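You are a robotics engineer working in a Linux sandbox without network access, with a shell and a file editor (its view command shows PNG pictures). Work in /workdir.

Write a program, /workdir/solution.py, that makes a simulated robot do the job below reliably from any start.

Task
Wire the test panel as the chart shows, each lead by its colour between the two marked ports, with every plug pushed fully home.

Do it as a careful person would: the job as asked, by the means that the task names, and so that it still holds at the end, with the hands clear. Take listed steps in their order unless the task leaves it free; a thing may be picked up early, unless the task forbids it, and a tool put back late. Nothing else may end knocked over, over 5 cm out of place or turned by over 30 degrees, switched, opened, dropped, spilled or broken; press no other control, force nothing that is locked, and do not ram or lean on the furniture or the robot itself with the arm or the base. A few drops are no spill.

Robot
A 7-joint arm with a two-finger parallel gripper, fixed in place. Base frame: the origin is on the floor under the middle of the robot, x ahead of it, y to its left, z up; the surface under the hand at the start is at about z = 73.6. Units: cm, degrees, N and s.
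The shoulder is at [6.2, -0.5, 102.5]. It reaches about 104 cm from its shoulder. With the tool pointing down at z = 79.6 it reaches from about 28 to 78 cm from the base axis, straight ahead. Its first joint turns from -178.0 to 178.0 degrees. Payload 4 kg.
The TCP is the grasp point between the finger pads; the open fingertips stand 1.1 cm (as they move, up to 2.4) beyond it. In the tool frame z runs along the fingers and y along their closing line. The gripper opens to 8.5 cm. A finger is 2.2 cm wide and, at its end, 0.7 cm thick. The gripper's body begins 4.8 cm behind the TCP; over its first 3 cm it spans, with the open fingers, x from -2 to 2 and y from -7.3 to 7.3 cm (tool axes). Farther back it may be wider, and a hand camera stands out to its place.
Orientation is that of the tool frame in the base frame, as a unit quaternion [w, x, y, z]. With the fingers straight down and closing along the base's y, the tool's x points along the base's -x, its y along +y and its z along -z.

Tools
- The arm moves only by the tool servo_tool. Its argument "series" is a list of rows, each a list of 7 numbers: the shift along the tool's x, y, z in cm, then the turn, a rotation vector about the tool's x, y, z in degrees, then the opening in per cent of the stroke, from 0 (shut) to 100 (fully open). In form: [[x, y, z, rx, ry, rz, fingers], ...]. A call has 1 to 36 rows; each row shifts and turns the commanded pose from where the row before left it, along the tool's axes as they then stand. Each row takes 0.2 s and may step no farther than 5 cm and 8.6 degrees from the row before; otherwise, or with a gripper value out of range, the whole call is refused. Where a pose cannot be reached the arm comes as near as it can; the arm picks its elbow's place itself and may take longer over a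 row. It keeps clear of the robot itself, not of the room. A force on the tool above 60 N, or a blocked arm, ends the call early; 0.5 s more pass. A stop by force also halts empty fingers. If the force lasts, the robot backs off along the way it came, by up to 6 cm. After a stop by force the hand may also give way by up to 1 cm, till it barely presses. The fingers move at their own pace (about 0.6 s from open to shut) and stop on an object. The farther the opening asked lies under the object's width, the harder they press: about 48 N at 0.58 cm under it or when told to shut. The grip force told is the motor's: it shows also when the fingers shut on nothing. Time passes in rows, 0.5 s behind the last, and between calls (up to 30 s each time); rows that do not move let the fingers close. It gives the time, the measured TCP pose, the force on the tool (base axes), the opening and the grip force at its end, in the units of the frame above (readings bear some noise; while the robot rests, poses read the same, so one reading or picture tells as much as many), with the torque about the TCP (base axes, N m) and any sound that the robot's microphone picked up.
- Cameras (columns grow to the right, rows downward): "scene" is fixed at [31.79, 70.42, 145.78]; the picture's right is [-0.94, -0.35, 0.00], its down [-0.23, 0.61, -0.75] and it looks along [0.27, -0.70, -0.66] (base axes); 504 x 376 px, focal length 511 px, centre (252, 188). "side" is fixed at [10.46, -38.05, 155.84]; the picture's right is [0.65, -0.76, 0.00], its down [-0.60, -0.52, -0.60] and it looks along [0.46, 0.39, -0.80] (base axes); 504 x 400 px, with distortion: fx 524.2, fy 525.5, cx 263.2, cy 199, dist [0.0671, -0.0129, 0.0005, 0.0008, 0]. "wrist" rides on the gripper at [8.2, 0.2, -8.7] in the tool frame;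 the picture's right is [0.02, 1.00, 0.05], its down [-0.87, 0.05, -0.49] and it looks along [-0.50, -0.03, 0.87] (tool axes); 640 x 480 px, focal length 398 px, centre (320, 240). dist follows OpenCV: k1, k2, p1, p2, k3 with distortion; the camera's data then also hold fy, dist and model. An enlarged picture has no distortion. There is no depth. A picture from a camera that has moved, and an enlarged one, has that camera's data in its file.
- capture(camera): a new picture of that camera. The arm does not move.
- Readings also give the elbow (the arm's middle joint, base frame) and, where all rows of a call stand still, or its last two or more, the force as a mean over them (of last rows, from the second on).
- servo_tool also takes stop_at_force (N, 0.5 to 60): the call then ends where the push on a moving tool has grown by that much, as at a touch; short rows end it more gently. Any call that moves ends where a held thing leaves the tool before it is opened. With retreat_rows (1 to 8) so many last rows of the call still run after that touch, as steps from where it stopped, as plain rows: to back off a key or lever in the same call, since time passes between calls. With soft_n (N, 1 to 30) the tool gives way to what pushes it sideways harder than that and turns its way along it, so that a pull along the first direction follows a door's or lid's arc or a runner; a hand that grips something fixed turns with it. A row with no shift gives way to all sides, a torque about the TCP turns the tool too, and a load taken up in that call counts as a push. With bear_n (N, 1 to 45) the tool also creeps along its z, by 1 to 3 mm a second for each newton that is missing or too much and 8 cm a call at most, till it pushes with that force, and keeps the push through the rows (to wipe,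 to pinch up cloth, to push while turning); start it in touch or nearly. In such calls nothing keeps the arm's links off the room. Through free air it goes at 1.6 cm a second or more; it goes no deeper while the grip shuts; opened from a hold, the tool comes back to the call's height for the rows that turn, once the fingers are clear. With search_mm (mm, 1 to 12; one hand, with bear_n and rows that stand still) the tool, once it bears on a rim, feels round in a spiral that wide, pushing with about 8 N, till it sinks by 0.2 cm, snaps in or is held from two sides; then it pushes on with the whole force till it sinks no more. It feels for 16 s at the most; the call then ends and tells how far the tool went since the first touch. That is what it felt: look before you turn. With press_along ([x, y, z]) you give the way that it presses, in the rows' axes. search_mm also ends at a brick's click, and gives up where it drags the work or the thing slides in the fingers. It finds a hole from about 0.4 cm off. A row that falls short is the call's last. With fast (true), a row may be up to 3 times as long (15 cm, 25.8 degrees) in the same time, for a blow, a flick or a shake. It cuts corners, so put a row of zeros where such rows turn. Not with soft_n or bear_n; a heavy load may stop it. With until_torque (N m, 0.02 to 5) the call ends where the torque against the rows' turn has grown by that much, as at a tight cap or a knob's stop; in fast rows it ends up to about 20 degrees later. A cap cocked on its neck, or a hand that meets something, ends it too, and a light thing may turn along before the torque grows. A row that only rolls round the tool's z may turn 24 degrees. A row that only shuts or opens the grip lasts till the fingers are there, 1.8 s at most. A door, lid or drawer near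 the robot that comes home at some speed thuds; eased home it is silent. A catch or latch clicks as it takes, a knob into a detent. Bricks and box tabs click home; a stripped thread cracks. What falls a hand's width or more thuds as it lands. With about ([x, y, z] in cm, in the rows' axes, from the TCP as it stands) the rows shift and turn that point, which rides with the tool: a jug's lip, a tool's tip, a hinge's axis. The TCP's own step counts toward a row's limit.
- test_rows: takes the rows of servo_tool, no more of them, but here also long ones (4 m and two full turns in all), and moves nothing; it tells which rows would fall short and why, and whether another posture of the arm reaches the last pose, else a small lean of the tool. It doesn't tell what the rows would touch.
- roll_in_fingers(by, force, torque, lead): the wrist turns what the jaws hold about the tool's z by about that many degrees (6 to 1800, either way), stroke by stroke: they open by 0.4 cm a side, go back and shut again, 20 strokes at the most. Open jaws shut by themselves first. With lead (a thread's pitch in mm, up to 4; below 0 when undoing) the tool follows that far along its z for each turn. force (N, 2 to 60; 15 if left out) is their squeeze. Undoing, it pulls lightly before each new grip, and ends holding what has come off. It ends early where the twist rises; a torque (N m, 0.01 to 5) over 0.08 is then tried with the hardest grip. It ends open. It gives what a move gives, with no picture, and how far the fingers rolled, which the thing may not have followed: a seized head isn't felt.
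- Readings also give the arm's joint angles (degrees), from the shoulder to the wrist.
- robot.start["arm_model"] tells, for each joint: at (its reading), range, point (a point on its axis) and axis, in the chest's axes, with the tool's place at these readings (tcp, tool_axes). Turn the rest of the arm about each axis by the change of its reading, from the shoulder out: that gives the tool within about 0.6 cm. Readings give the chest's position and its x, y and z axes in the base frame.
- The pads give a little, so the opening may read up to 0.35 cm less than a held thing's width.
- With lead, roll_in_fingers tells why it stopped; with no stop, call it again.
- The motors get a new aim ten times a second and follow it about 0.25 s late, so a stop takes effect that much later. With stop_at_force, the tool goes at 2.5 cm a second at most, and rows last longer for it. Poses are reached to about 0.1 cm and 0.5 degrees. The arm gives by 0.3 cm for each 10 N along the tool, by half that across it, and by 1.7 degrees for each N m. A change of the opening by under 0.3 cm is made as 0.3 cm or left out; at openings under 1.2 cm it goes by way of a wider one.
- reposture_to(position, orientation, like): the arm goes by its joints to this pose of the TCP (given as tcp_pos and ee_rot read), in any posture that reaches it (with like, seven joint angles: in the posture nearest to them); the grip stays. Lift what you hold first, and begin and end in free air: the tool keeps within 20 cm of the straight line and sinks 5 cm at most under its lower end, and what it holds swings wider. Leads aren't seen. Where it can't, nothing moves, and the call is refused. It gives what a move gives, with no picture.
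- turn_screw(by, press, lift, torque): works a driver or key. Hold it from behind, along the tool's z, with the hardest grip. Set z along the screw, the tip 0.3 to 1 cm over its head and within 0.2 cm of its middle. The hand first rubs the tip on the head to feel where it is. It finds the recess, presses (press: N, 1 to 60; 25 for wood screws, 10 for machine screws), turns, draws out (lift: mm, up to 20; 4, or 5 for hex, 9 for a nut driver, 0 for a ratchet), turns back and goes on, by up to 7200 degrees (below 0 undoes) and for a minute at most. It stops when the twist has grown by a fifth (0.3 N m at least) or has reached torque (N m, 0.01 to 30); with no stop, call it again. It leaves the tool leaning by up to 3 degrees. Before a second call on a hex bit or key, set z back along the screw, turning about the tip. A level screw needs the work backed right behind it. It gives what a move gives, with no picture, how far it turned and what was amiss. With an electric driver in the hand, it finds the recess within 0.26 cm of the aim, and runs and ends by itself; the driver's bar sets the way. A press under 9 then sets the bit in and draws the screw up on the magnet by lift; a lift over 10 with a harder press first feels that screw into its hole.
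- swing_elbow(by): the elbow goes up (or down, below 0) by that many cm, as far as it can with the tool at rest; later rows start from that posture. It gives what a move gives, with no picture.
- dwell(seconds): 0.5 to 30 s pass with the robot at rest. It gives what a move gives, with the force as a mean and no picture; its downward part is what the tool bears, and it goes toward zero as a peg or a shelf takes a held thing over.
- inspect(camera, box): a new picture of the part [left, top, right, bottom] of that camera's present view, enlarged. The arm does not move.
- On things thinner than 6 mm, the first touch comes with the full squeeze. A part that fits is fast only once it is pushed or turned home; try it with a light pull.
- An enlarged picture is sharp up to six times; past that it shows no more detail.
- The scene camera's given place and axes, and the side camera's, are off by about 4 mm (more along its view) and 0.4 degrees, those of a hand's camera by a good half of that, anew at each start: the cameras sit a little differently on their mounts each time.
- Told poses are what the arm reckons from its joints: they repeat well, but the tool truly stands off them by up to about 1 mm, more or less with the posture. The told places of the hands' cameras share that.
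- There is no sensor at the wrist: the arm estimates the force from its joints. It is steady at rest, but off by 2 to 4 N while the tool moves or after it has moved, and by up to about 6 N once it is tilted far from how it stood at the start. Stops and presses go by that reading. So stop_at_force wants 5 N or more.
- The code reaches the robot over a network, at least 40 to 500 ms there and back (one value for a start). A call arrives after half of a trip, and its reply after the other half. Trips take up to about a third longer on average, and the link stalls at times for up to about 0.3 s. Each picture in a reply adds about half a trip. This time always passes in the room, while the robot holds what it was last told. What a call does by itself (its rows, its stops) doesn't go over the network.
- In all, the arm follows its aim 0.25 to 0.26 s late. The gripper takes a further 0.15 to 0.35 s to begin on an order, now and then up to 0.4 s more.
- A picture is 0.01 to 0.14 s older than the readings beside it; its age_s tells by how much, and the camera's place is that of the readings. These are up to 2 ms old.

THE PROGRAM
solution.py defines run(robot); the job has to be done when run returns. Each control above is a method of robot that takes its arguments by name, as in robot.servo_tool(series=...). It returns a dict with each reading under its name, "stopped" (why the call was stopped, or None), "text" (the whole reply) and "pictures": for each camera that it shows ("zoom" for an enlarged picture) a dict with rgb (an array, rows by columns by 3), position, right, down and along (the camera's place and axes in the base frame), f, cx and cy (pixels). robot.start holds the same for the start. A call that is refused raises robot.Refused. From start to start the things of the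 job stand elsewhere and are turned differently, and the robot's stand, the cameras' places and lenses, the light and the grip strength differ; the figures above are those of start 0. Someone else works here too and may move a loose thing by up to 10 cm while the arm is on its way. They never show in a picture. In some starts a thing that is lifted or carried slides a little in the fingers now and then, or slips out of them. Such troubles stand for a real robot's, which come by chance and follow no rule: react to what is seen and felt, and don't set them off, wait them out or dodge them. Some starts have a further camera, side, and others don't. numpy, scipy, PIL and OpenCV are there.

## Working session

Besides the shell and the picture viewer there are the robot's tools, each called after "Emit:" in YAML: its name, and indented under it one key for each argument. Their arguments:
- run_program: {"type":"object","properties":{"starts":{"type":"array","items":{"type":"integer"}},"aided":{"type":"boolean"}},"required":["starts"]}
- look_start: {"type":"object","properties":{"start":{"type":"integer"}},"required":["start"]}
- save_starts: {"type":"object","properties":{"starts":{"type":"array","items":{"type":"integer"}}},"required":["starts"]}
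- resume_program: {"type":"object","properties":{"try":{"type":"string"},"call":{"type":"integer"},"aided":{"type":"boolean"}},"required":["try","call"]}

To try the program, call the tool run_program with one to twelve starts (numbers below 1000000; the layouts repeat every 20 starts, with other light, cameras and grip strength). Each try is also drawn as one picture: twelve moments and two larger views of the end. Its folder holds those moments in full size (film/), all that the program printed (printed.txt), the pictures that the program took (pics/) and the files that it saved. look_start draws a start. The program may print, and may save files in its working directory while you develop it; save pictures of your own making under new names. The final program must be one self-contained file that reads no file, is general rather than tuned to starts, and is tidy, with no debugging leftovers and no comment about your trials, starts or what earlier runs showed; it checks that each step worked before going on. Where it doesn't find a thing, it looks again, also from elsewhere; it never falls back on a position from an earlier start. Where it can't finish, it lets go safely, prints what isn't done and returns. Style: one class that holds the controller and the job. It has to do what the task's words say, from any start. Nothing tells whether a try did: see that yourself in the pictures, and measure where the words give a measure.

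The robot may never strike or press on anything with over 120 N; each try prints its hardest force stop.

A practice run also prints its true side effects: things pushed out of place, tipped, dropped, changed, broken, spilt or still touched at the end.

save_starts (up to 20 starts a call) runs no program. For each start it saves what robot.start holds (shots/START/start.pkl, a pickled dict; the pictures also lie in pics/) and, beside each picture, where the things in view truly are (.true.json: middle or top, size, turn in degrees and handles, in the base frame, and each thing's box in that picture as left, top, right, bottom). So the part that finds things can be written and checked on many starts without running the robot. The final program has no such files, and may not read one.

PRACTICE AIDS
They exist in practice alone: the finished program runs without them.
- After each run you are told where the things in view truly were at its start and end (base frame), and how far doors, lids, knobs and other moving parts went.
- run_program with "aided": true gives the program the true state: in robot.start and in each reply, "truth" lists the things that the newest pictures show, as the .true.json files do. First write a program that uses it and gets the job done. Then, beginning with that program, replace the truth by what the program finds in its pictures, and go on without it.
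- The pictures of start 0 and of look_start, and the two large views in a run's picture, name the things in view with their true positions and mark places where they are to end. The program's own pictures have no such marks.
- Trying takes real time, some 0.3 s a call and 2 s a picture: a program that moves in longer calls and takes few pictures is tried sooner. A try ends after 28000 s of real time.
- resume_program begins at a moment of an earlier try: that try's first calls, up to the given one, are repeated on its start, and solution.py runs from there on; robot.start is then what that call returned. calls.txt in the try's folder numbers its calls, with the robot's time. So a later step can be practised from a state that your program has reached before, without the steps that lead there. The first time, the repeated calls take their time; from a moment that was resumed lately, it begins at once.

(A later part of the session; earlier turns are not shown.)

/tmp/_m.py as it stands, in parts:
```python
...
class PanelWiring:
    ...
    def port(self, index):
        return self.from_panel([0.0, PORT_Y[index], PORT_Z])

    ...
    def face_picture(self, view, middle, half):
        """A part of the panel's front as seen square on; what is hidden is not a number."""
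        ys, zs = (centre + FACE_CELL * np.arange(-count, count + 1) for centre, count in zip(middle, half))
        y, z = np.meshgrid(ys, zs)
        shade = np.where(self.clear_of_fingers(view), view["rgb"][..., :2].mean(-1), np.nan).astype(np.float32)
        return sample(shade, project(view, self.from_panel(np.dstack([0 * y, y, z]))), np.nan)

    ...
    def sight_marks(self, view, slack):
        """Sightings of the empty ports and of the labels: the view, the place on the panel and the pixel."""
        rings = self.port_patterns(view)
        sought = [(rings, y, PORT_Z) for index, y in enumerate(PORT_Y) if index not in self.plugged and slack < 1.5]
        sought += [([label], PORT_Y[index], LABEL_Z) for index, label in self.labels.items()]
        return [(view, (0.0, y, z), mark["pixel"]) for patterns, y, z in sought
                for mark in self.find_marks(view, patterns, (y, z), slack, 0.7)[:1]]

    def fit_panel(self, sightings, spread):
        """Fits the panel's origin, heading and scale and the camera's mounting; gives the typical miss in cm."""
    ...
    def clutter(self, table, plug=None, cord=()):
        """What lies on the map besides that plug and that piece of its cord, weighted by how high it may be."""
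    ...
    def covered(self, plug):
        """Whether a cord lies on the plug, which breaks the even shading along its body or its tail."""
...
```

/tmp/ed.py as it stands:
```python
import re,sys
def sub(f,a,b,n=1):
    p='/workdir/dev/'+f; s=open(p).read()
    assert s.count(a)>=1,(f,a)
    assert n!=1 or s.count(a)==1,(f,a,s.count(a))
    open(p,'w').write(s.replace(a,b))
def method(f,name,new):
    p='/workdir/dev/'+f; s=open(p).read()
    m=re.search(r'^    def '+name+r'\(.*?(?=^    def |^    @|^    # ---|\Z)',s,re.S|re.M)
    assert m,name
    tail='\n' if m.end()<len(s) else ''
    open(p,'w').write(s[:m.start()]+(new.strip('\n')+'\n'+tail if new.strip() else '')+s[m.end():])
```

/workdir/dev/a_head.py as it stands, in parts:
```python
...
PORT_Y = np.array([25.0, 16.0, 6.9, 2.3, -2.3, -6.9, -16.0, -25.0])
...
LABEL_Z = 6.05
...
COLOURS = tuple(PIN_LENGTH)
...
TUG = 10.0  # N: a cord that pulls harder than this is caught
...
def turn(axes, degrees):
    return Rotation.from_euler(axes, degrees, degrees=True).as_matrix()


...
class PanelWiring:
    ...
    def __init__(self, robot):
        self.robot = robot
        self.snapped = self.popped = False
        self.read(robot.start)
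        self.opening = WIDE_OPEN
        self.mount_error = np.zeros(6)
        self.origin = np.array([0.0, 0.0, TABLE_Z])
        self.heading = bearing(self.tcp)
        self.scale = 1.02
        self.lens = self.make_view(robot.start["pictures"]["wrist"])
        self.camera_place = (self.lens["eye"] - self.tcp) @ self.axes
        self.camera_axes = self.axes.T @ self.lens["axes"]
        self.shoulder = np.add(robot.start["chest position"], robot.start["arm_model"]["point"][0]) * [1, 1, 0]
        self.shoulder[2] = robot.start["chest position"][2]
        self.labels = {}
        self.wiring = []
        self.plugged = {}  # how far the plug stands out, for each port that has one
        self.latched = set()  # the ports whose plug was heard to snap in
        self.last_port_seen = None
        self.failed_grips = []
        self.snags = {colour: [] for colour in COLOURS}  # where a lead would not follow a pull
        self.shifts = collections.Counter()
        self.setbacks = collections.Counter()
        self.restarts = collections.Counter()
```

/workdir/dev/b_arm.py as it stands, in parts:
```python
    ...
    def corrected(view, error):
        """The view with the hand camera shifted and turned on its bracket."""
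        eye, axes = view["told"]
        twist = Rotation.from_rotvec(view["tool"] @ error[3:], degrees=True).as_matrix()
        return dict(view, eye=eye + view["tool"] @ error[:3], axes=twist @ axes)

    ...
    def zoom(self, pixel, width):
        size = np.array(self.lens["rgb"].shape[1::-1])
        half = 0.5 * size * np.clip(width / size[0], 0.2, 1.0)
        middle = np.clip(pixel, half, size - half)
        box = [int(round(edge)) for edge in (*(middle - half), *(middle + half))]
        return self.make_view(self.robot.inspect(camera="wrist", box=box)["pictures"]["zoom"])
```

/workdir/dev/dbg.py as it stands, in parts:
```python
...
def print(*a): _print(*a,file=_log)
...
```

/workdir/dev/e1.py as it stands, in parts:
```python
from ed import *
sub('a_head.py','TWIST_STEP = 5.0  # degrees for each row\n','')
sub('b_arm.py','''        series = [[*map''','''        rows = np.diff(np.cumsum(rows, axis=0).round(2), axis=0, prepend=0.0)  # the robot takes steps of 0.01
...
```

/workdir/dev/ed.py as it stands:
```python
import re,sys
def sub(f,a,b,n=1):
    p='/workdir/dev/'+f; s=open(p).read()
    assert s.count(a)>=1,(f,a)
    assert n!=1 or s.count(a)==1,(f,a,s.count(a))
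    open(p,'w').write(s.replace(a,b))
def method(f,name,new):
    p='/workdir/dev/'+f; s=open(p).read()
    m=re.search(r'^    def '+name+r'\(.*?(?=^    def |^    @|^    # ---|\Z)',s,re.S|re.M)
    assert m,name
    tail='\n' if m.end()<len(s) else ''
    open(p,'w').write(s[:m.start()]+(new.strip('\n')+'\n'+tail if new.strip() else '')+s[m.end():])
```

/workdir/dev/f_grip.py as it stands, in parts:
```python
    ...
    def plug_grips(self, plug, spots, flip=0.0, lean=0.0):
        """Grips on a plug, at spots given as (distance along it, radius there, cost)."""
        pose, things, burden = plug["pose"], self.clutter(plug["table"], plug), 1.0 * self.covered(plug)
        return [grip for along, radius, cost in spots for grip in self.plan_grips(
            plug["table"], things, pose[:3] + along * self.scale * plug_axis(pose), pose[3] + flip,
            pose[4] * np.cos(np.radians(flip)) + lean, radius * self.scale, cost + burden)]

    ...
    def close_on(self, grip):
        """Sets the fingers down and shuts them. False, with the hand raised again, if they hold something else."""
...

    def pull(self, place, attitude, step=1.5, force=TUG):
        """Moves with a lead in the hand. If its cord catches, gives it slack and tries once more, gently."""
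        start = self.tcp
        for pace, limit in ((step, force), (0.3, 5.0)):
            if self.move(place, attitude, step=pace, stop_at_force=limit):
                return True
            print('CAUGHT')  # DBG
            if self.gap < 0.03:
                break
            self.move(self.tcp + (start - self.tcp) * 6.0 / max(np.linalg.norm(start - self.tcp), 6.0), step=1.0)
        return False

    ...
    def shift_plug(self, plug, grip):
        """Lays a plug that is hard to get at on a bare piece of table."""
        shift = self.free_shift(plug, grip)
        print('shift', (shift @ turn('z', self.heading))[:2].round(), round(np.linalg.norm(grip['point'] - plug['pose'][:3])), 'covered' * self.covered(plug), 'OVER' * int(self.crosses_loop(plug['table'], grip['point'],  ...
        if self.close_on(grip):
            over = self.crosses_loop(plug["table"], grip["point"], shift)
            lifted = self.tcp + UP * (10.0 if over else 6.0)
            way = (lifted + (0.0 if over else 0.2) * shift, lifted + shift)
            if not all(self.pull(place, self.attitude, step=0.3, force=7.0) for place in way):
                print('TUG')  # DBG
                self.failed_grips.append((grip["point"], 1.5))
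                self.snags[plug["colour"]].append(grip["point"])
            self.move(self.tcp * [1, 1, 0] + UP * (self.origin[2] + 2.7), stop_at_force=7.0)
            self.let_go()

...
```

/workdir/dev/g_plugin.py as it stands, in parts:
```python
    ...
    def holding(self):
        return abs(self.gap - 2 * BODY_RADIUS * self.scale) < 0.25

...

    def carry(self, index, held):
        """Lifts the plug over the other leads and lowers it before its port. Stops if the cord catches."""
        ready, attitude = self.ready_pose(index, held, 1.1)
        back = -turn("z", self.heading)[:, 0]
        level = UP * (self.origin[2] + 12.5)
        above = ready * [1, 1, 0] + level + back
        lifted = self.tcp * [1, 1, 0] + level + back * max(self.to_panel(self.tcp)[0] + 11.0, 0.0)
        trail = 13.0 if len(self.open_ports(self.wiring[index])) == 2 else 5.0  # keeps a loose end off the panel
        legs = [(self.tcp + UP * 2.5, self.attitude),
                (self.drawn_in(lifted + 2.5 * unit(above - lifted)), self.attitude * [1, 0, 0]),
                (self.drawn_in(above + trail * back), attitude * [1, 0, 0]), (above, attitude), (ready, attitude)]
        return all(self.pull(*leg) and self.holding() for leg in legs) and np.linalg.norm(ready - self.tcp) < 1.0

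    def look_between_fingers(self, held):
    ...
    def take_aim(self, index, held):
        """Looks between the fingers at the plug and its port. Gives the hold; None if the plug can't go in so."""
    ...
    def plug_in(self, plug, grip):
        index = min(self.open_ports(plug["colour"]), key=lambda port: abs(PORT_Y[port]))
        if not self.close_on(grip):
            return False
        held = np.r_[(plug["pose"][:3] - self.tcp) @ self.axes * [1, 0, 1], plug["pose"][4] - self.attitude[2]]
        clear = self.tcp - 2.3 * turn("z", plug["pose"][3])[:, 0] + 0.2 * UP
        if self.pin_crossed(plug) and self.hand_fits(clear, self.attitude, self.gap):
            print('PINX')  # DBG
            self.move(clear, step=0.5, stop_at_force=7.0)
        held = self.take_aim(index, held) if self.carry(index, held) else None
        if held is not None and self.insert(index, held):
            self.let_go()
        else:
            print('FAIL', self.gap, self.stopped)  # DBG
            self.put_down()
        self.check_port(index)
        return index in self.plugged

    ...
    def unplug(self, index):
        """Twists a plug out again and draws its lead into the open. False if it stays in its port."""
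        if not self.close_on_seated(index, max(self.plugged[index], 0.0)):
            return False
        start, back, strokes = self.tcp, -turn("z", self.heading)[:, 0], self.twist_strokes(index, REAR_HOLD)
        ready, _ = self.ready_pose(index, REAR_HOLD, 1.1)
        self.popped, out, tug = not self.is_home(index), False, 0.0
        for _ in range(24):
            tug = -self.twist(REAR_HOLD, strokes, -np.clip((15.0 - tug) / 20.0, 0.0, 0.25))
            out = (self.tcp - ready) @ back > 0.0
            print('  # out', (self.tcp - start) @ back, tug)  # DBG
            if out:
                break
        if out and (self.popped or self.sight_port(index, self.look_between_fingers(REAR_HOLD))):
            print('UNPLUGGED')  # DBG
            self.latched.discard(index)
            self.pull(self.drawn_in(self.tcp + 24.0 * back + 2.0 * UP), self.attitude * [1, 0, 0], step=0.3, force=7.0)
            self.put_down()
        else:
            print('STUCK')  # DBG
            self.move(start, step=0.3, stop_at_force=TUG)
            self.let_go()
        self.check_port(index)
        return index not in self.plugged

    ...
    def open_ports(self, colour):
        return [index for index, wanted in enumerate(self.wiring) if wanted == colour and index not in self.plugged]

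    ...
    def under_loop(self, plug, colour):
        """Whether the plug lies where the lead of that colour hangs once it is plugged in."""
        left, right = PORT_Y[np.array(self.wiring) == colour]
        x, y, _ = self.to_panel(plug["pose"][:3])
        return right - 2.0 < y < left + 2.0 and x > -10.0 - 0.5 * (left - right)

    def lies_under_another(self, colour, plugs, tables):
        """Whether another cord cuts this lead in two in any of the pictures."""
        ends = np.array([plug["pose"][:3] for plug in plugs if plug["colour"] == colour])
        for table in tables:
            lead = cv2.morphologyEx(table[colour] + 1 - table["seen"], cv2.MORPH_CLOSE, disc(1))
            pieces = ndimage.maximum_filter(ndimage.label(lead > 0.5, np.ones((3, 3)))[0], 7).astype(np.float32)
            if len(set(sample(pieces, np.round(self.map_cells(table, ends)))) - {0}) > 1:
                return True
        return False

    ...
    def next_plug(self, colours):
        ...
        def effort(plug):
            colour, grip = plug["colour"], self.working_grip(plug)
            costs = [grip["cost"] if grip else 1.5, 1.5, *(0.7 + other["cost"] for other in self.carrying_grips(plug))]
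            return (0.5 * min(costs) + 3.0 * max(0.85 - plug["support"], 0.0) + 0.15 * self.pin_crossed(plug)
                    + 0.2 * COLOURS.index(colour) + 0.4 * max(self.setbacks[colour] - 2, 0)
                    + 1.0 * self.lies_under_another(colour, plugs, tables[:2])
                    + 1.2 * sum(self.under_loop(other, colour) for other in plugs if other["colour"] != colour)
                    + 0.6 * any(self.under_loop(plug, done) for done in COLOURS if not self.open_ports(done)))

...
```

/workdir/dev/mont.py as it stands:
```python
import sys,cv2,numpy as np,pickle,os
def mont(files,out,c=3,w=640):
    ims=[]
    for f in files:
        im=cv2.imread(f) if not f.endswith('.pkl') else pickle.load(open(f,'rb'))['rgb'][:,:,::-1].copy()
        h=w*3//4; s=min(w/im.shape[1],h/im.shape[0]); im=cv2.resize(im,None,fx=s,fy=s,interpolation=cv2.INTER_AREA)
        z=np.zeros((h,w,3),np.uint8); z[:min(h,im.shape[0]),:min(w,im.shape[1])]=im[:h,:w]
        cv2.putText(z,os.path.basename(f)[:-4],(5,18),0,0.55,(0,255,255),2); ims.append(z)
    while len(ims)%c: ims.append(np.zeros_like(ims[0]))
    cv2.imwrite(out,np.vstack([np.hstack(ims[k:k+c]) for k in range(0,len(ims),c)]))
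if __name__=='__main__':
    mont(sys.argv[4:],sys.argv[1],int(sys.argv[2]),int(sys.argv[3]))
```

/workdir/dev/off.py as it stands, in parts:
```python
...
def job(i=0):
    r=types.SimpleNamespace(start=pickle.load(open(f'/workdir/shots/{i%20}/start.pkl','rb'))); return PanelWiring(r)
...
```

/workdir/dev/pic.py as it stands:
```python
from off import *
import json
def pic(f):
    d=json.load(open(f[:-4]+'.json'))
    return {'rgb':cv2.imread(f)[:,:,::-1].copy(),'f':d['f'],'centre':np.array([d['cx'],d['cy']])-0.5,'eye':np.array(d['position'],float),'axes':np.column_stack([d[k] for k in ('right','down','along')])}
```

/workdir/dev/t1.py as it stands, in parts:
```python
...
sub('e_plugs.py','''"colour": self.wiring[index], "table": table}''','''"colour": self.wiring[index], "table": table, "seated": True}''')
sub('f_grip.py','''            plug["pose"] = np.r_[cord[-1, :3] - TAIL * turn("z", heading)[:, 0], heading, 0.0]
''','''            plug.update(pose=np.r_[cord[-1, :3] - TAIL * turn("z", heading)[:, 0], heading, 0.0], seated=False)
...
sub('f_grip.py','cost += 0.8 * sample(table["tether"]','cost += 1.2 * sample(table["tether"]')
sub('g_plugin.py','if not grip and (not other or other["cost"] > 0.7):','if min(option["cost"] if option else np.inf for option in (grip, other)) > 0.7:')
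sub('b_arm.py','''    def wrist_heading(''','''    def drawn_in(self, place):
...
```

```bash
cd /workdir && ./br2 runs/038_start337 | cut -c1-220; grep -n -B9 -A5 "thud" runs/038_start337/log.txt | sed 's/  */ /g; s/\[ /[/g' | cut -c1-230; grep -n "stopped in" runs/038_start337/log.txt | sed 's/  */ /g' | cut -c1-220; ./br runs/038_start329 | cut -c1-200
```

```text
##### runs/038_start337
 survey 45 0.019 chart8
r0 c20 v13: s8 ex-white shift [-4. -9.] 2
ok3 r2 c71 v23: s1 ex-black PINX SLID26 [-0.  -0.  -0.1  6.2] P(0 n4 max5) ok0
r3 c104 v28: s6 ex-red shift [4. 8.] 10 covered G(0.5,0.0)
r4 c123 v32: s6 ex-red POSTURE shift [-5.  1.] 1
r5 c145 v37: s6 ex-red G(1.0,-0.0) P(5 n4 max7) ok5
r6 c176 v43: s1 ex-red shift [5. 2.] 3 covered
r7 c193 v46: POSTURE s1 ex-red shift [ 2. -5.] 3 covered G(0.4,0.0)
r8 c211 v49: s1 ex-red G(1.0,-0.0) P(6 n8 max10) ok6
r9 c246 v54: s4 ex-blue G(0.5,0.1) HEARD:thud CAUGHT FAIL 0.48 None gap4=0.72/0.04
ok4 ok7 ok2 r13 c386 v86: s1 ex-white P(1 n5 max8) ok1 gap0=0.01/0.73 ok1 ok2 ok3 ok4 ok5 ok6 ok7 END [0, 1, 2, 3, 4, 5, 6, 7] real 1841.479989528656
358- view 57 call 254
359-examine blue [40.701 6.869 73.905 131.527 0.48 ] 0.9385748892041883 height 0.009263527679586714 None
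360- . t611.3 [41.72 6.06 82.8 ] [131.5 -0. 4.9] F [1.2 0.2 0.1] gap 2.72 0.1 J [-37 51 -70 116 -127 -58 71] 
361- . t614.0 [41.77 6.01 77.46] [131.4 -0. 4.9] F [1.3 0.7 0.8] gap 2.72 0.3 J [-34 56 -63 118 -119 -52 66] 
362- . t616.0 [41.84 6. 75.93] [131.5 -0. 4.9] F [0.6 0.7 0.2] gap 2.72 0.0 J [-33 57 -61 118 -116 -50 65] 
363-grip {'cost': 0.5448472025159665, 'place': array([41.797, 6.008, 75.839]), 'attitude': array([131.527, 0. , 4.98 ]), 'opening': 2.749293479149357, 'point': array([41.497, 5.969, 73.895]), 'width': 1.2492934791493568} short 0.0
364- . t617.8 [41.82 6. 76.02] [132.1 0. 4.9] F [0.6 0.9 2.2] gap 1.24 90.1 J [-33 57 -61 118 -116 -50 66] 
365- . t619.5 [41.9 6.02 78.46] [131.3 0.3 5.1] F [0.6 -0.5 -1.3] gap 1.24 90.0 J [-34 55 -64 117 -121 -53 68] 
366- . t623.3 [43.9 7.31 85.81] [132. -0.5 -0. ] F [1.9 -0.9 -1. ] gap 1.24 89.3 J [-33 47 -71 113 -127 -61 70] 
367: . t627.3 [47.54 14.5 85.79] [61.8 -0.6 0.3] F [1.1 -0.5 -1.3] gap 0.48 86.6 J [-13 41 -51 103 -140 -55 7] stopped in row 10: the force on the tool passed its limit at ['heard: thud', 'stops so far: 1, the hardest at 60 N']
368-CAUGHT
369- . t629.3 [44.84 9.1 85.8 ] [62.1 -0.2 0.5] F [0.2 0.6 -1.3] gap 0.48 86.6 J [-23 38 -53 111 -141 -51 11] ['stops so far: 1, the hardest at 60 N']
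370- . t637.1 [49.5 18.76 85.69] [9.4 -0.2 -0. ] F [0.9 0. -0.1] gap 0.48 86.0 J [0 40 -37 96 -151 -54 -39] ['stops so far: 1, the hardest at 60 N']
371- . t640.0 [50.85 21.63 85.64] [-6.7 -0.3 -0.1] F [0.9 -0.6 0. ] gap 0.48 86.0 J [6 42 -32 91 -154 -56 -54] ['stops so far: 1, the hardest at 60 N']
372-FAIL 0.48 None
79: . t133.6 [67.44 24.07 79.14] [-7.1 0. 4.4] F [1. 0.8 0.3] gap 1.24 90.5 J [ 7 65 -42 58 -136 -67 -52] stopped in row 8: the force on the tool changed by as much a 
322: . t546.4 [65.23 6.62 79.06] [-7.2 -0.1 4.1] F [1.5 0.7 0.1] gap 1.24 89.6 J [ -9 55 -31 76 -147 -54 -37] stopped in row 10: the force on the tool changed by as much 
367: . t627.3 [47.54 14.5 85.79] [61.8 -0.6 0.3] F [ 1.1 -0.5 -1.3] gap 0.48 86.6 J [ -13 41 -51 103 -140 -55 7] stopped in row 10: the force on the tool passed its limit at ['heard: thud', 'stops so far: 1, the hardest 
419: . t707.0 [67.02 19.65 79.1 ] [-6.9 -0.3 3.5] F [-0.4 1. -0.8] gap 1.24 89.9 J [ 5 61 -32 62 -146 -62 -45] stopped in row 11: the force on the tool changed by as much ['stops so far: 1, the hardest at 60 N']
478: . t806.8 [64.42 -2.03 79.2 ] [-7.2 0.2 3.4] F [-0.4 0.4 -1. ] gap 1.24 89.3 J [ -25 59 -46 78 -133 -59 -37] stopped in row 11: the force on the tool changed by as much ['stops so far: 1, the hardest at 60 N']
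564: . t960.3 [69.17 36.73 79.07] [-6.6 9.7 2.6] F [ 0.7 0.9 -0.4] gap 1.24 90.0 J [ 15 75 -53 38 -133 -72 -51] stopped in row 11: the force on the tool changed by as much ['stops so far: 1, the hardest at 60 N']
##### runs/038_start329
 survey 42 0.027 chart8
r0 c20 v13: s8 ex-white P(2 n3 max5) ok2
r1 c50 v19: s1 ex-white PINX P(1 n7 max8) ok1
r2 c85 v24: s6 ex-blue P(4 n5 max8) ok4
r3 c117 v30: s1 ex-blue shift [ 1. -6.] 3 G(0.2,-0.0)
r4 c134 v33: s1 ex-blue P(7 n5 max6) ok7
r5 c164 v38: s4 ex-red G(0.1,-0.0) P(5 n5 max7) ok5
r6 c196 v44: s1 ex-red P(6 n4 max9) ok6
r7 c225 v49: s2 ex-black P(3 n5 max6) ok3
r8 c256 v54: s1 ex-black G(0.5,-0.0) PINX P(0 n4 max8) gap0=-0.10/0.66 gap0=-0.12/0.68 ok1 ok2 ok3 ok4 ok5 ok6 ok7 END [0, 1, 2, 3, 4, 5, 6, 7] real 1602.5324625968933
```

```bash
cd /workdir && grep -h "^survey" runs/038_start329/log.txt runs/03[0-2]_start1[246]9/log.txt runs/029_start129/log.txt 2>/dev/null | cut -c1-110; sed -n 1,40p runs/038_start329/log.txt | grep -o "F \[[^]]*\]" | tr -s ' ' | tr '\n' ' '; echo; ./br2 runs/038_start359 | cut -c1-160; ./py dev/mont.py v/a.jpg 3 420 runs/038_start329/pics/000_scene.png $(ls runs/038_start329/film/*.png | sed -n 2p) $(ls runs/038_start337/film/*.png | sed -n 9p); ls runs/038_start337/film | tr '\n' ' '
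```

```text
survey 42 0.02725588285381872 [70.397 19.176 74.129] -5.365490032545422 1.0267441750587218 [ 0.139  0.095  0.0
survey 41 0.024479244445018533 [70.47  19.353 73.967] -5.192727725552969 1.026389576482362 [-0.101 -0.093  0.2
survey 41 0.014922732550684508 [70.486 19.383 73.922] -5.207483659471474 1.0271887497394987 [-0.05  -0.047  0.
F [0. 0. 0.] F [-0.7 0.1 -1.2] F [-0.6 0.9 -0.9] F [-1.3 0.9 0.1] F [0. 0.7 0.2] F [ 0.4 1.5 -0.1] F [-0.2 1.7 -0.4] F [-1. -0.2 1.2] F [-0.2 1. 0.3] F [-0.6 0.9 0.2] F [-0.2 0.5 1.2] F [-1.3 -0.7 0.1] F [ 0.5 0.7 -0.5] F [-0.4 0.2 0.3] F [-0.1 0.7 0.4] F [-1. -0.2 0.8] F [-0.8 0.2 0.8] 
##### runs/038_start359
 survey 40 0.028 chart8
ok2 r1 c55 v19: s1 ex-white shift [-4.  5.] 4
ok1 r3 c104 v27: s5 ex-red PINX P(5 n7 max8) ok5
ok6 ok3 r6 c216 v50: s3 ex-black ok3 DRAW 84 shift [ -4. -10.] 18 G(0.8,0.0)
r7 c261 v67: s1 ex-black ok3 DRAW 98 shift [-6. -2.] 14 G(0.8,0.0)
r8 c284 v73: s1 ex-black shift [-6. -4.] 9 covered G(0.5,0.0)
r9 c313 v82: s1 ex-black shift [-4. -5.] 3 covered G(0.4,-0.0)
ok0 r11 c364 v92: s2 ex-blue shift [3. 4.] 1
r12 c381 v95: POSTURE s2 ex-blue P(4 n6 max7) ok4
ok7 ALLOK
00_0s.png 01_51s.png 02_78s.png 03_115s.png 04_175s.png 05_252s.png 06_318s.png 07_446s.png 08_623s.png 09_817s.png 10_909s.png 11_1015s.png 
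```

View /workdir/v/a.jpg

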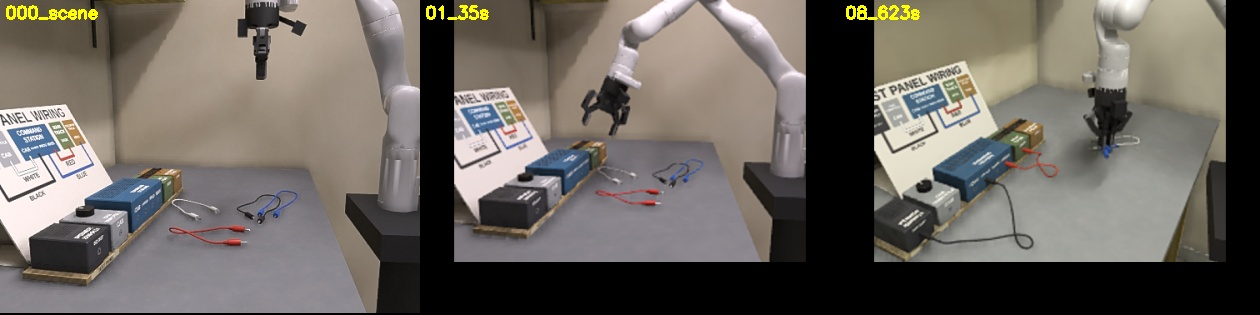

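```bash
cd /workdir && cat > /tmp/m.py <<'EOF'
from pic import *
import os
j=job(9); j.heading=-5.25; j.scale=1.027; j.origin=np.array([70.47,19.3,73.97])
P='runs/034_start309/pics/'
def hv(f):
    v=pic(f); tool=v['axes']@j.camera_axes.T
    v.update(told=(v['eye'],v['axes']),tool=tool,tcp=v['eye']-tool@j.camera_place,gap=8.5); return j.corrected(v,j.mount_error)
F=sorted(glob.glob(P+'*_wrist.png'))
views=[hv(f) for f in F[1:9]]
for slack in (1.0,0.4):
    m=j.fit_panel([s for v in views for s in j.sight_marks(v,slack)],[5,5,2,10,.1,.3]); views=[j.corrected(v,j.mount_error) for v in views]
inward = turn("z", j.heading)[:, 0]
for index, y in enumerate(PORT_Y):
    lines = [j.port(index) - view["eye"] for view in views]
    for best in np.argsort([-(line @ inward) / (line @ line) for line in lines]):
        label = j.face_picture(views[best], (y, LABEL_Z), (50, 18))
        if not np.isnan(label).any():
            j.labels[index] = label; break
print(' '.join('%s:%d'%(os.path.basename(f)[:3],len(j.sight_marks(hv(f),0.4))) for f in F[9:]))
print([os.path.basename(f)[:3] for f in sorted(glob.glob(P+'*zoom.png'))])
EOF
./py /tmp/m.py
```

```text
024:0 028:7 030:12 033:0 035:1 074:8 077:7 079:0 081:3 115:5 117:6 120:11 122:0 124:0 158:6 160:5 163:0 165:0 196:2 198:5 200:9 202:0 204:0 234:6 236:4 238:1 241:4 262:4 264:3 266:0 268:1 289:0 291:0 293:0 295:0 297:0 299:0 301:0 331:0 333:0 335:0 338:0 366:0 368:0 371:0 373:0 402:0 404:0 406:0 408:0 410:0 412:0 414:0 416:0 418:0
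['025', '049', '094', '136', '176', '215', '312', '348', '383']
```

```bash
cd /workdir && P=runs/034_start309/pics; ./py dev/mont.py v/a.jpg 4 360 $P/236_wrist.png $P/262_wrist.png $P/268_wrist.png $P/289_wrist.png
```

```text
(no output)
```

View /workdir/v/a.jpg

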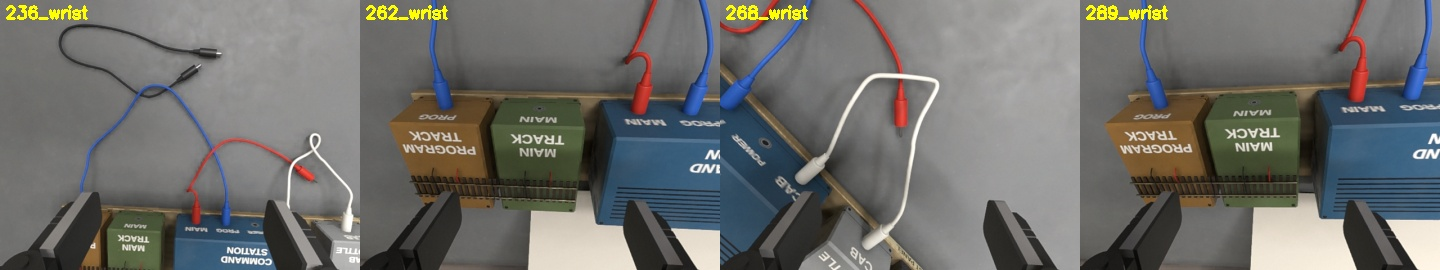

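```bash
cd /workdir && cat > /tmp/e.py <<'EOF'
from ed import *
sub('f_grip.py','''    def pull(self, place, attitude, step=1.5, force=TUG):
        """Moves with a lead in the hand. If its cord catches, gives it slack and tries once more, gently."""''','''    def pull(self, place, attitude, gently=True):
        """Moves with a lead in the hand. If its cord catches, gives it slack and tries once more, with less force."""''')
sub('f_grip.py','''((step, force), (0.3, 5.0))''','''((0.3, 7.0) if gently else (1.5, TUG), (0.3, 5.0))''')
sub('f_grip.py','''self.pull(place, self.attitude, step=0.3, force=7.0)''','''self.pull(place, self.attitude)''')
sub('g_plugin.py',''', self.attitude * [1, 0, 0], step=0.3, force=7.0)''',''', self.attitude * [1, 0, 0])''')
sub('g_plugin.py','''    def carry(self, index, held):''','''    def carry(self, index, held, gently):''')
sub('g_plugin.py','''        return all(self.pull(*leg) and self.holding() for leg in legs) and np.linalg.norm(ready - self.tcp) < 1.0
''','''        for leg in legs:
            if not self.pull(*leg, gently):
                self.hooked.add(self.wiring[index])
                return False
            if not self.holding():
                return False
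        return np.linalg.norm(ready - self.tcp) < 1.0
''')
sub('g_plugin.py','''        held = self.take_aim(index, held) if self.carry(index, held) else None''','''        self.hooked.discard(plug["colour"])
        held = self.take_aim(index, held) if self.carry(index, held, self.under_finished_loop(plug)) else None''')
sub('g_plugin.py','''    def lies_under_another(self''','''    def under_finished_loop(self, plug):
        return any(self.under_loop(plug, colour) for colour in COLOURS if not self.open_ports(colour))

    def lies_under_another(self''')
sub('g_plugin.py','''any(self.under_loop(plug, done) for done in COLOURS if not self.open_ports(done)))''','''self.under_finished_loop(plug))''')
sub('f_grip.py','''        pose, things, burden = plug["pose"], self.clutter(plug["table"], plug), 1.0 * self.covered(plug)
''','''        pose, things = plug["pose"], self.clutter(plug["table"], plug)
        burden = 1.0 * (plug["colour"] in self.hooked or self.covered(plug))
''')
sub('f_grip.py','''        if self.close_on(grip):
            over =''','''        if self.close_on(grip):
            self.hooked.discard(plug["colour"])
            over =''')
sub('a_head.py','''        self.shifts = collections.Counter()
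''','''        self.hooked = set()  # the leads that caught on something on their way to a port
        self.shifts = collections.Counter()
''')
EOF
./py /tmp/e.py; ./mk full
```

```text
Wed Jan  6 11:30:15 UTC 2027
```

Emit:
run_program:
  starts: [309,349,369,379,357,355,340,341,344,347,356,358]

```text
start 309: the program ran to its end; ended at 913 s after 352 calls; force stops 0; side effects: none; picture: runs/039_start309/film.png
truly, at the start (base frame, cm): black patch lead middle [42.6, 1.5, 74.3]; black patch plug middle [43.3, 15.3, 74.6], turned 162.0 degrees; black patch plug middle [46.1, 12.5, 74.6], turned -149.0 degrees; white patch lead middle [63.9, 4.6, 74.4]; white patch plug middle [55.8, 8.7, 74.6], turned 33.0 degrees; white patch plug middle [59.7, 14.3, 74.6], turned -122.0 degrees; red patch lead middle [57.7, 26.5, 75.0]; red patch plug middle [48.4, 22.3, 74.6], turned -104.0 degrees; red patch plug middle [48.9, 30.5, 74.6], turned -84.0 degrees; blue patch lead middle [36.9, -2.5, 74.4]; blue patch plug middle [39.2, 11.0, 74.6], turned 167.0 degrees; blue patch plug middle [43.2, 10.4, 74.6], turned 168.0 degrees
truly, at the end (base frame, cm): black patch lead middle [56.6, 33.2, 75.5]; black patch plug middle [69.1, 44.5, 78.1], turned 96.0 degrees; black patch plug middle [68.0, 21.3, 78.1], turned 81.0 degrees; white patch lead middle [60.1, 28.6, 78.0]; white patch plug middle [68.4, 26.0, 78.1], turned -87.0 degrees; white patch plug middle [68.9, 35.3, 78.1], turned 86.0 degrees; red patch lead middle [61.1, 6.7, 76.4]; red patch plug middle [67.8, 11.8, 78.1], turned 86.0 degrees; red patch plug middle [67.3, 2.5, 78.1], turned -93.0 degrees; blue patch lead middle [55.1, 4.9, 75.4]; blue patch plug middle [68.0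, 16.6, 78.1], turned 87.0 degrees; blue patch plug middle [66.9, -6.7, 78.1], turned 87.0 degrees; test panel middle [75.2, 18.6, 78.4], turned -93.0 degrees

start 349: the program ran to its end; ended at 842 s after 301 calls; force stops 0; side effects: none; picture: runs/039_start349/film.png
truly, at the start (base frame, cm): black patch lead middle [42.6, 1.5, 74.3]; black patch plug middle [43.3, 15.4, 74.6], turned 163.0 degrees; black patch plug middle [46.1, 12.5, 74.6], turned -150.0 degrees; white patch lead middle [63.8, 4.6, 74.4]; white patch plug middle [55.9, 8.7, 74.6], turned 33.0 degrees; white patch plug middle [59.6, 14.4, 74.6], turned -123.0 degrees; red patch lead middle [57.8, 26.7, 75.0]; red patch plug middle [48.4, 22.5, 74.6], turned -103.0 degrees; red patch plug middle [49.0, 30.6, 74.6], turned -85.0 degrees; blue patch lead middle [36.9, -2.5, 74.4]; blue patch plug middle [39.2, 11.0, 74.6], turned 167.0 degrees; blue patch plug middle [43.2, 10.4, 74.6], turned 168.0 degrees; test panel middle [76.4, 18.8, 78.4], turned -95.0 degrees
truly, at the end (base frame, cm): black patch lead middle [58.7, 34.3, 75.5]; black patch plug middle [71.5, 45.0, 78.1], turned 85.0 degrees; black patch plug middle [69.4, 21.8, 78.1], turned 80.0 degrees; white patch lead middle [63.9, 27.4, 77.8]; white patch plug middle [70.0, 26.5, 78.1], turned -91.0 degrees; white patch plug middle [70.8, 35.8, 78.1], turned 84.0 degrees; red patch lead middle [62.7, 8.7, 76.9]; red patch plug middle [68.7, 12.4, 78.1], turned 83.0 degrees; red patch plug middle [67.9, 3.1, 78.1], turned 85.0 degrees; blue patch lead middle [55.8, 6.3, 75.4]; blue patch plug middle [69.2, 17.1, 78.1], turned 84.0 degrees; blue patch plug middle [67.0, -6.1, 78.1], turned 85.0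 degrees; test panel middle [76.4, 18.8, 78.4], turned -95.0 degrees

start 369: the program ran to its end; ended at 890 s after 358 calls; force stops 0; side effects: none; picture: runs/039_start369/film.png
truly, at the start (base frame, cm): black patch lead middle [42.5, 1.6, 74.3]; black patch plug middle [43.2, 15.4, 74.6], turned 163.0 degrees; black patch plug middle [46.1, 12.7, 74.6], turned -151.0 degrees; white patch lead middle [63.7, 4.7, 74.4]; white patch plug middle [55.5, 8.9, 74.6], turned 42.0 degrees; white patch plug middle [59.9, 14.9, 74.6], turned -135.0 degrees; red patch lead middle [57.7, 26.7, 75.0]; red patch plug middle [48.3, 22.4, 74.6], turned -101.0 degrees; red patch plug middle [48.9, 30.3, 74.6], turned -83.0 degrees; blue patch lead middle [36.9, -2.5, 74.4]; blue patch plug middle [39.2, 11.0, 74.6], turned 168.0 degrees; blue patch plug middle [43.2, 10.4, 74.6], turned 169.0 degrees; test panel middle [76.4, 18.8, 78.4], turned -95.0 degrees
truly, at the end (base frame, cm): black patch lead middle [62.8, 37.7, 76.3]; black patch plug middle [69.4, 21.8, 78.1], turned 82.0 degrees; black patch plug middle [71.5, 45.0, 78.1], turned 85.0 degrees; white patch lead middle [62.4, 31.9, 76.1]; white patch plug middle [70.0, 26.5, 78.1], turned -92.0 degrees; white patch plug middle [70.9, 35.8, 78.1], turned 84.0 degrees; red patch lead middle [61.2, 8.7, 76.3]; red patch plug middle [68.8, 12.4, 78.1], turned 84.0 degrees; red patch plug middle [67.9, 3.1, 78.1], turned -95.0 degrees; blue patch lead middle [55.8, 6.6, 75.5]; blue patch plug middle [69.2, 17.1, 78.1], turned 84.0 degrees; blue patch plug middle [67.1, -6.1, 78.1], turned 84.0 degrees; test panel middle [76.5, 18.8, 78.4], turned -95.0 degrees

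start 379: the program ran to its end; ended at 1027 s after 432 calls; force stops 0; side effects: none; picture: runs/039_start379/film.png
truly, at the start (base frame, cm): black patch lead middle [53.3, -7.3, 73.6]; black patch plug middle [51.6, 6.3, 73.9], turned 177.0 degrees; black patch plug middle [55.6, 6.2, 73.9], turned 177.0 degrees; white patch lead middle [53.8, -19.5, 74.0]; white patch plug middle [49.7, -10.9, 73.9], turned -167.0 degrees; white patch plug middle [53.9, -10.1, 73.9], turned -170.0 degrees; red patch lead middle [54.0, 14.3, 73.6]; red patch plug middle [45.3, 13.7, 73.9], turned -105.0 degrees; red patch plug middle [44.5, 16.7, 74.0], turned -103.0 degrees; blue patch lead middle [38.1, -12.7, 73.6]; blue patch plug middle [35.6, -2.7, 73.9], turned -129.0 degrees; blue patch plug middle [33.0, -0.1, 73.9], turned -106.0 degrees
truly, at the end (base frame, cm): black patch lead middle [55.3, 26.6, 75.1]; black patch plug middle [65.8, 13.9, 77.1], turned -99.0 degrees; black patch plug middle [68.4, 35.4, 77.0], turned 90.0 degrees; white patch lead middle [59.0, 23.6, 75.6]; white patch plug middle [66.5, 18.3, 77.1], turned 82.0 degrees; white patch plug middle [67.6, 26.8, 77.1], turned 83.0 degrees; red patch lead middle [58.4, 0.6, 75.1]; red patch plug middle [64.9, 5.2, 77.1], turned 83.0 degrees; red patch plug middle [63.9, -3.3, 77.1], turned 83.0 degrees; blue patch lead middle [54.3, -0.7, 75.0]; blue patch plug middle [62.8, -11.8, 77.1], turned 83.0 degrees; blue patch plug middle [65.4, 9.6, 77.1], turned 82.0 degrees; test panel middle [72.2, 11.0, 77.4], turned -97.0 degrees

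start 357: the program ran to its end; ended at 768 s after 344 calls; force stops 0; side effects: none; picture: runs/039_start357/film.png
truly, at the start (base frame, cm): black patch lead middle [56.3, -0.9, 73.6]; black patch plug middle [53.7, 12.6, 73.9], turned -179.0 degrees; black patch plug middle [57.7, 12.7, 73.9], turned -179.0 degrees; white patch lead middle [49.4, -12.0, 73.9]; white patch plug middle [52.7, -2.7, 73.9], turned 148.0 degrees; white patch plug middle [55.5, -5.3, 73.9], turned 147.0 degrees; red patch lead middle [55.1, 16.8, 73.8]; red patch plug middle [46.8, 18.7, 73.9], turned -114.0 degrees; red patch plug middle [45.6, 17.3, 73.9], turned -97.0 degrees; blue patch lead middle [43.6, -4.5, 73.6]; blue patch plug middle [40.6, 6.4, 73.9], turned -126.0 degrees; blue patch plug middle [40.9, 9.6, 73.9], turned -164.0 degrees
truly, at the end (base frame, cm): black patch lead middle [58.5, 34.0, 74.5]; black patch plug middle [71.7, 45.4, 77.1], turned 82.0 degrees; black patch plug middle [69.1, 23.8, 77.1], turned 81.0 degrees; white patch lead middle [64.7, 35.7, 75.6]; white patch plug middle [70.9, 36.8, 77.1], turned -97.0 degrees; white patch plug middle [69.8, 28.2, 77.1], turned 82.0 degrees; red patch lead middle [60.1, 10.9, 75.2]; red patch plug middle [67.1, 6.4, 77.1], turned 83.0 degrees; red patch plug middle [68.2, 15.0, 77.1], turned 83.0 degrees; blue patch lead middle [59.6, 5.6, 75.2]; blue patch plug middle [66.1, -2.2, 77.1], turned 94.0 degrees; blue patch plug middle [68.7, 19.4, 77.1], turned 83.0 degrees; test panel middle [75.6, 20.8, 77.4], turned -97.0 degrees

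start 355: the program ran to its end; ended at 1024 s after 426 calls; force stops 0; side effects: none; picture: runs/039_start355/film.png
truly, at the start (base frame, cm): black patch lead middle [57.7, -11.2, 74.0]; black patch plug middle [58.6, -2.4, 74.3], turned 167.0 degrees; black patch plug middle [66.3, 2.6, 74.2], turned 139.0 degrees; white patch lead middle [61.2, -24.9, 74.4]; white patch plug middle [58.4, -15.6, 74.3], turned -165.0 degrees; white patch plug middle [62.7, -15.3, 74.2], turned -176.0 degrees; red patch lead middle [58.3, 8.2, 74.0]; red patch plug middle [49.1, 6.2, 74.2], turned -104.0 degrees; red patch plug middle [49.9, 15.2, 74.3], turned -127.0 degrees; blue patch lead middle [49.8, -14.8, 74.0]; blue patch plug middle [50.3, 0.1, 74.2], turned 152.0 degrees; blue patch plug middle [49.9, -5.5, 74.2], turned -41.0 degrees; test panel middle [77.3, 7.5, 78.0], turned -93.0 degrees
truly, at the end (base frame, cm): black patch lead middle [63.2, 23.6, 75.8]; black patch plug middle [70.1, 10.3, 77.7], turned -93.0 degrees; black patch plug middle [71.2, 33.5, 77.7], turned -93.0 degrees; white patch lead middle [62.3, 19.8, 75.8]; white patch plug middle [70.6, 14.9, 77.7], turned 85.0 degrees; white patch plug middle [71.0, 24.2, 77.7], turned 87.0 degrees; red patch lead middle [61.6, -4.3, 75.9]; red patch plug middle [69.9, 0.8, 77.7], turned 87.0 degrees; red patch plug middle [69.4, -8.5, 77.7], turned 87.0 degrees; blue patch lead middle [63.1, -4.8, 75.9]; blue patch plug middle [70.1, 5.5, 77.7], turned -87.0 degrees; blue patch plug middle [69.0, -17.7, 77.7], turned -96.0 degrees; test panel middle [77.3, 7.5, 78.0], turned -93.0 degrees

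start 340: the program ran to its end; ended at 996 s after 382 calls; force stops 0; side effects: none; picture: runs/039_start340/film.png
truly, at the start (base frame, cm): black patch lead middle [57.7, -6.9, 74.1]; black patch plug middle [51.8, 5.1, 74.3], turned 10.0 degrees; black patch plug middle [58.7, 4.9, 74.3], turned -20.0 degrees; white patch lead middle [54.6, -16.1, 74.1]; white patch plug middle [52.7, -6.0, 74.3], turned -166.0 degrees; white patch plug middle [61.4, -8.5, 74.3], turned 149.0 degrees; red patch lead middle [55.2, 14.9, 74.0]; red patch plug middle [46.7, 20.1, 74.3], turned -132.0 degrees; red patch plug middle [49.1, 21.6, 74.3], turned -130.0 degrees; blue patch lead middle [38.2, -9.6, 73.9]; blue patch plug middle [36.0, 6.1, 74.3], turned 172.0 degrees; blue patch plug middle [45.9, 1.9, 74.3], turned 173.0 degrees; test panel middle [74.6, 11.2, 78.1], turned -96.0 degrees
truly, at the end (base frame, cm): black patch lead middle [58.9, 26.6, 75.2]; black patch plug middle [67.5, 14.4, 77.8], turned -83.0 degrees; black patch plug middle [70.0, 38.0, 77.8], turned 83.0 degrees; white patch lead middle [60.4, 25.6, 76.4]; white patch plug middle [68.3, 19.1, 77.8], turned 83.0 degrees; white patch plug middle [69.2, 28.6, 77.8], turned 84.0 degrees; red patch lead middle [61.2, 1.5, 76.7]; red patch plug middle [65.8, -4.7, 77.8], turned -96.0 degrees; red patch plug middle [66.8, 4.7, 77.8], turned 84.0 degrees; blue patch lead middle [56.8, -5.7, 76.2]; blue patch plug middle [64.9, -14.1, 77.8], turned 85.0 degrees; blue patch plug middle [67.3, 9.5, 77.8], turned 84.0 degrees; test panel middle [74.7, 11.2, 78.1], turned -96.0 degrees

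start 341: the program ran to its end; ended at 793 s after 319 calls; force stops 0; side effects: none; picture: runs/039_start341/film.png
truly, at the start (base frame, cm): black patch lead middle [50.5, 14.7, 75.3]; black patch plug middle [45.4, 27.3, 75.5], turned -168.0 degrees; black patch plug middle [49.7, 28.4, 75.7], turned -158.0 degrees; white patch lead middle [61.8, 6.9, 75.2]; white patch plug middle [55.4, 14.0, 75.5], turned -150.0 degrees; white patch plug middle [59.0, 15.9, 75.6], turned -157.0 degrees; red patch lead middle [48.0, 26.2, 75.2]; red patch plug middle [41.2, 28.3, 75.5], turned -132.0 degrees; red patch plug middle [39.7, 31.4, 75.5], turned 50.0 degrees; blue patch lead middle [41.1, 1.3, 75.2]; blue patch plug middle [31.8, 9.8, 75.5], turned -152.0 degrees; blue patch plug middle [32.0, 13.0, 75.5], turned -136.0 degrees; test panel middle [64.9, 39.9, 79.0], turned -79.0 degrees
truly, at the end (base frame, cm): black patch lead middle [45.2, 49.0, 76.1]; black patch plug middle [57.8, 40.7, 78.7], turned 99.0 degrees; black patch plug middle [53.6, 62.1, 78.7], turned 100.0 degrees; white patch lead middle [48.4, 47.3, 77.2]; white patch plug middle [57.2, 45.1, 78.7], turned 101.0 degrees; white patch plug middle [55.4, 53.7, 78.7], turned 101.0 degrees; red patch lead middle [54.1, 25.7, 77.2]; red patch plug middle [59.7, 32.1, 78.7], turned 96.0 degrees; red patch plug middle [61.4, 23.5, 78.7], turned 101.0 degrees; blue patch lead middle [53.7, 22.0, 76.2]; blue patch plug middle [58.9, 36.4, 78.7], turned 101.0 degrees; blue patch plug middle [63.1, 15.0, 78.7], turned 101.0 degrees; test panel middle [65.0, 39.9, 79.0], turned -79.0 degrees

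start 344: the program ran to its end; ended at 789 s after 310 calls; force stops 0; side effects: none; picture: runs/039_start344/film.png
truly, at the start (base frame, cm): black patch lead middle [43.2, -1.9, 73.7]; black patch plug middle [44.2, 11.9, 73.9], turned 166.0 degrees; black patch plug middle [48.1, 10.9, 73.9], turned 166.0 degrees; white patch lead middle [65.5, 4.2, 73.8]; white patch plug middle [59.8, 11.6, 74.0], turned -168.0 degrees; white patch plug middle [67.5, 14.7, 74.1], turned 172.0 degrees; red patch lead middle [56.0, 21.6, 73.9]; red patch plug middle [49.1, 15.9, 74.0], turned -52.0 degrees; red patch plug middle [45.6, 23.1, 74.1], turned -89.0 degrees; blue patch lead middle [50.0, -12.6, 73.7]; blue patch plug middle [42.9, 0.3, 73.9], turned -168.0 degrees; blue patch plug middle [50.4, -0.6, 74.0], turned 156.0 degrees
truly, at the end (base frame, cm): black patch lead middle [56.1, 36.6, 74.6]; black patch plug middle [67.9, 26.7, 77.2], turned 95.0 degrees; black patch plug middle [65.2, 48.9, 77.2], turned 97.0 degrees; white patch lead middle [59.2, 35.0, 75.5]; white patch plug middle [67.6, 31.3, 77.2], turned 96.0 degrees; white patch plug middle [66.5, 40.2, 77.3], turned 97.0 degrees; red patch lead middle [63.8, 11.7, 76.4]; red patch plug middle [69.3, 17.7, 77.3], turned 97.0 degrees; red patch plug middle [70.4, 8.8, 77.3], turned 97.0 degrees; blue patch lead middle [62.8, 6.3, 75.3]; blue patch plug middle [71.4, 0.0, 77.2], turned 97.0 degrees; blue patch plug middle [68.7, 22.2, 77.2], turned 94.0 degrees; test panel middle [75.2, 25.3, 77.6], turned -83.0 degrees

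start 347: the program ran to its end; ended at 848 s after 299 calls; force stops 0; side effects: none; picture: runs/039_start347/film.png
truly, at the start (base frame, cm): black patch lead middle [53.4, -7.6, 73.8]; black patch plug middle [48.4, 7.9, 74.1], turned -165.0 degrees; black patch plug middle [54.8, 3.5, 74.1], turned -157.0 degrees; white patch lead middle [63.5, -11.7, 74.2]; white patch plug middle [64.2, -6.1, 74.1], turned 142.0 degrees; white patch plug middle [68.2, -0.9, 74.1], turned 163.0 degrees; red patch lead middle [52.6, 25.3, 74.2]; red patch plug middle [47.3, 16.9, 74.1], turned -52.0 degrees; red patch plug middle [44.8, 20.2, 74.1], turned -53.0 degrees; blue patch lead middle [46.0, -8.3, 73.8]; blue patch plug middle [39.4, 4.1, 74.1], turned 142.0 degrees; blue patch plug middle [44.4, 2.8, 74.1], turned -121.0 degrees; test panel middle [75.1, 20.9, 78.0], turned -82.0 degrees
truly, at the end (base frame, cm): black patch lead middle [55.3, 32.3, 75.0]; black patch plug middle [67.4, 22.3, 77.7], turned 94.0 degrees; black patch plug middle [64.1, 46.1, 77.7], turned 98.0 degrees; white patch lead middle [58.8, 30.1, 76.2]; white patch plug middle [66.9, 27.2, 77.7], turned 96.0 degrees; white patch plug middle [65.6, 36.7, 77.7], turned 98.0 degrees; red patch lead middle [66.2, 5.8, 75.5]; red patch plug middle [69.0, 12.7, 77.7], turned 98.0 degrees; red patch plug middle [70.3, 3.1, 77.7], turned 98.0 degrees; blue patch lead middle [66.4, 0.1, 74.9]; blue patch plug middle [71.6, -6.3, 77.7], turned 80.0 degrees; blue patch plug middle [68.3, 17.5, 77.7], turned 98.0 degrees; test panel middle [75.2, 20.9, 78.0], turned -82.0 degrees

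start 356: the program ran to its end; ended at 871 s after 333 calls; force stops 0; side effects: none; picture: runs/039_start356/film.png
truly, at the start (base frame, cm): black patch lead middle [52.7, -8.1, 74.1]; black patch plug middle [46.8, 3.7, 74.1], turned -173.0 degrees; black patch plug middle [50.0, 5.2, 74.1], turned 169.0 degrees; white patch lead middle [55.4, -8.1, 74.3]; white patch plug middle [60.2, 1.6, 74.1], turned 143.0 degrees; white patch plug middle [63.7, -4.6, 74.1], turned 145.0 degrees; red patch lead middle [59.9, 8.5, 74.1]; red patch plug middle [50.0, 9.4, 74.1], turned -103.0 degrees; red patch plug middle [52.0, 13.9, 74.1], turned -108.0 degrees; blue patch lead middle [37.4, -12.5, 73.7]; blue patch plug middle [40.7, 3.2, 74.1], turned 164.0 degrees; blue patch plug middle [42.9, -2.1, 74.1], turned 151.0 degrees
truly, at the end (base frame, cm): black patch lead middle [62.0, 24.8, 74.8]; black patch plug middle [76.5, 34.5, 77.6], turned 77.0 degrees; black patch plug middle [71.3, 10.9, 77.6], turned 76.0 degrees; white patch lead middle [65.4, 22.5, 76.1]; white patch plug middle [72.6, 15.6, 77.6], turned 77.0 degrees; white patch plug middle [74.6, 25.1, 77.6], turned 78.0 degrees; red patch lead middle [60.8, -2.5, 75.6]; red patch plug middle [67.3, -8.2, 77.6], turned 77.0 degrees; red patch plug middle [69.4, 1.2, 77.6], turned 78.0 degrees; blue patch lead middle [58.3, -8.7, 76.5]; blue patch plug middle [65.3, -17.6, 77.7], turned 86.0 degrees; blue patch plug middle [70.5, 6.0, 77.6], turned 77.0 degrees; test panel middle [78.2, 6.9, 78.0], turned -102.0 degrees

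start 358: the program ran to its end; ended at 832 s after 319 calls; force stops 0; side effects: none; picture: runs/039_start358/film.png
truly, at the start (base frame, cm): black patch lead middle [49.4, -4.3, 75.2]; black patch plug middle [55.2, 6.9, 75.6], turned 147.0 degrees; black patch plug middle [57.3, 6.9, 75.6], turned 161.0 degrees; white patch lead middle [50.1, 17.2, 75.3]; white patch plug middle [46.1, 23.3, 75.6], turned -24.0 degrees; white patch plug middle [54.3, 27.6, 75.6], turned 142.0 degrees; red patch lead middle [44.4, 32.0, 76.0]; red patch plug middle [37.0, 31.3, 75.6], turned 91.0 degrees; red patch plug middle [35.3, 36.4, 75.6], turned -104.0 degrees; blue patch lead middle [42.0, 9.8, 75.4]; blue patch plug middle [32.5, 22.3, 75.7], turned -155.0 degrees; blue patch plug middle [34.7, 17.5, 75.6], turned -123.0 degrees
truly, at the end (base frame, cm): black patch lead middle [46.0, 41.4, 76.2]; black patch plug middle [58.8, 34.9, 78.7], turned 103.0 degrees; black patch plug middle [53.3, 55.3, 78.7], turned 106.0 degrees; white patch lead middle [49.4, 40.6, 76.9]; white patch plug middle [57.9, 39.1, 78.7], turned -68.0 degrees; white patch plug middle [55.7, 47.3, 78.7], turned 105.0 degrees; red patch lead middle [55.6, 20.6, 76.7]; red patch plug middle [61.3, 26.6, 78.7], turned 102.0 degrees; red patch plug middle [63.5, 18.4, 78.7], turned -75.0 degrees; blue patch lead middle [56.6, 16.0, 76.8]; blue patch plug middle [60.2, 30.8, 78.7], turned 105.0 degrees; blue patch plug middle [65.8, 10.3, 78.7], turned 105.0 degrees; test panel middle [65.8, 34.6, 79.0], turned -75.0 degrees
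```

```bash
cd /workdir && ./br3 runs/039_*
```

```text
039_start309 r10: CAUGHT CAUGHT FAIL 1.32 T! T(-1.6,-0.5,2.9) T! END8 
039_start340 r12: END8 
039_start341 r9: END8 
039_start344 r8: END8 
039_start347 r8: END8 
039_start349 r8: END8 
039_start355 r13: DRAW END8 
039_start356 r9: END8 
039_start357 r12: END8 
039_start358 r9: END8 
039_start369 r11: END8 
039_start379 r13: DRAW NOPORT88 FAIL 1.22 END8 
```

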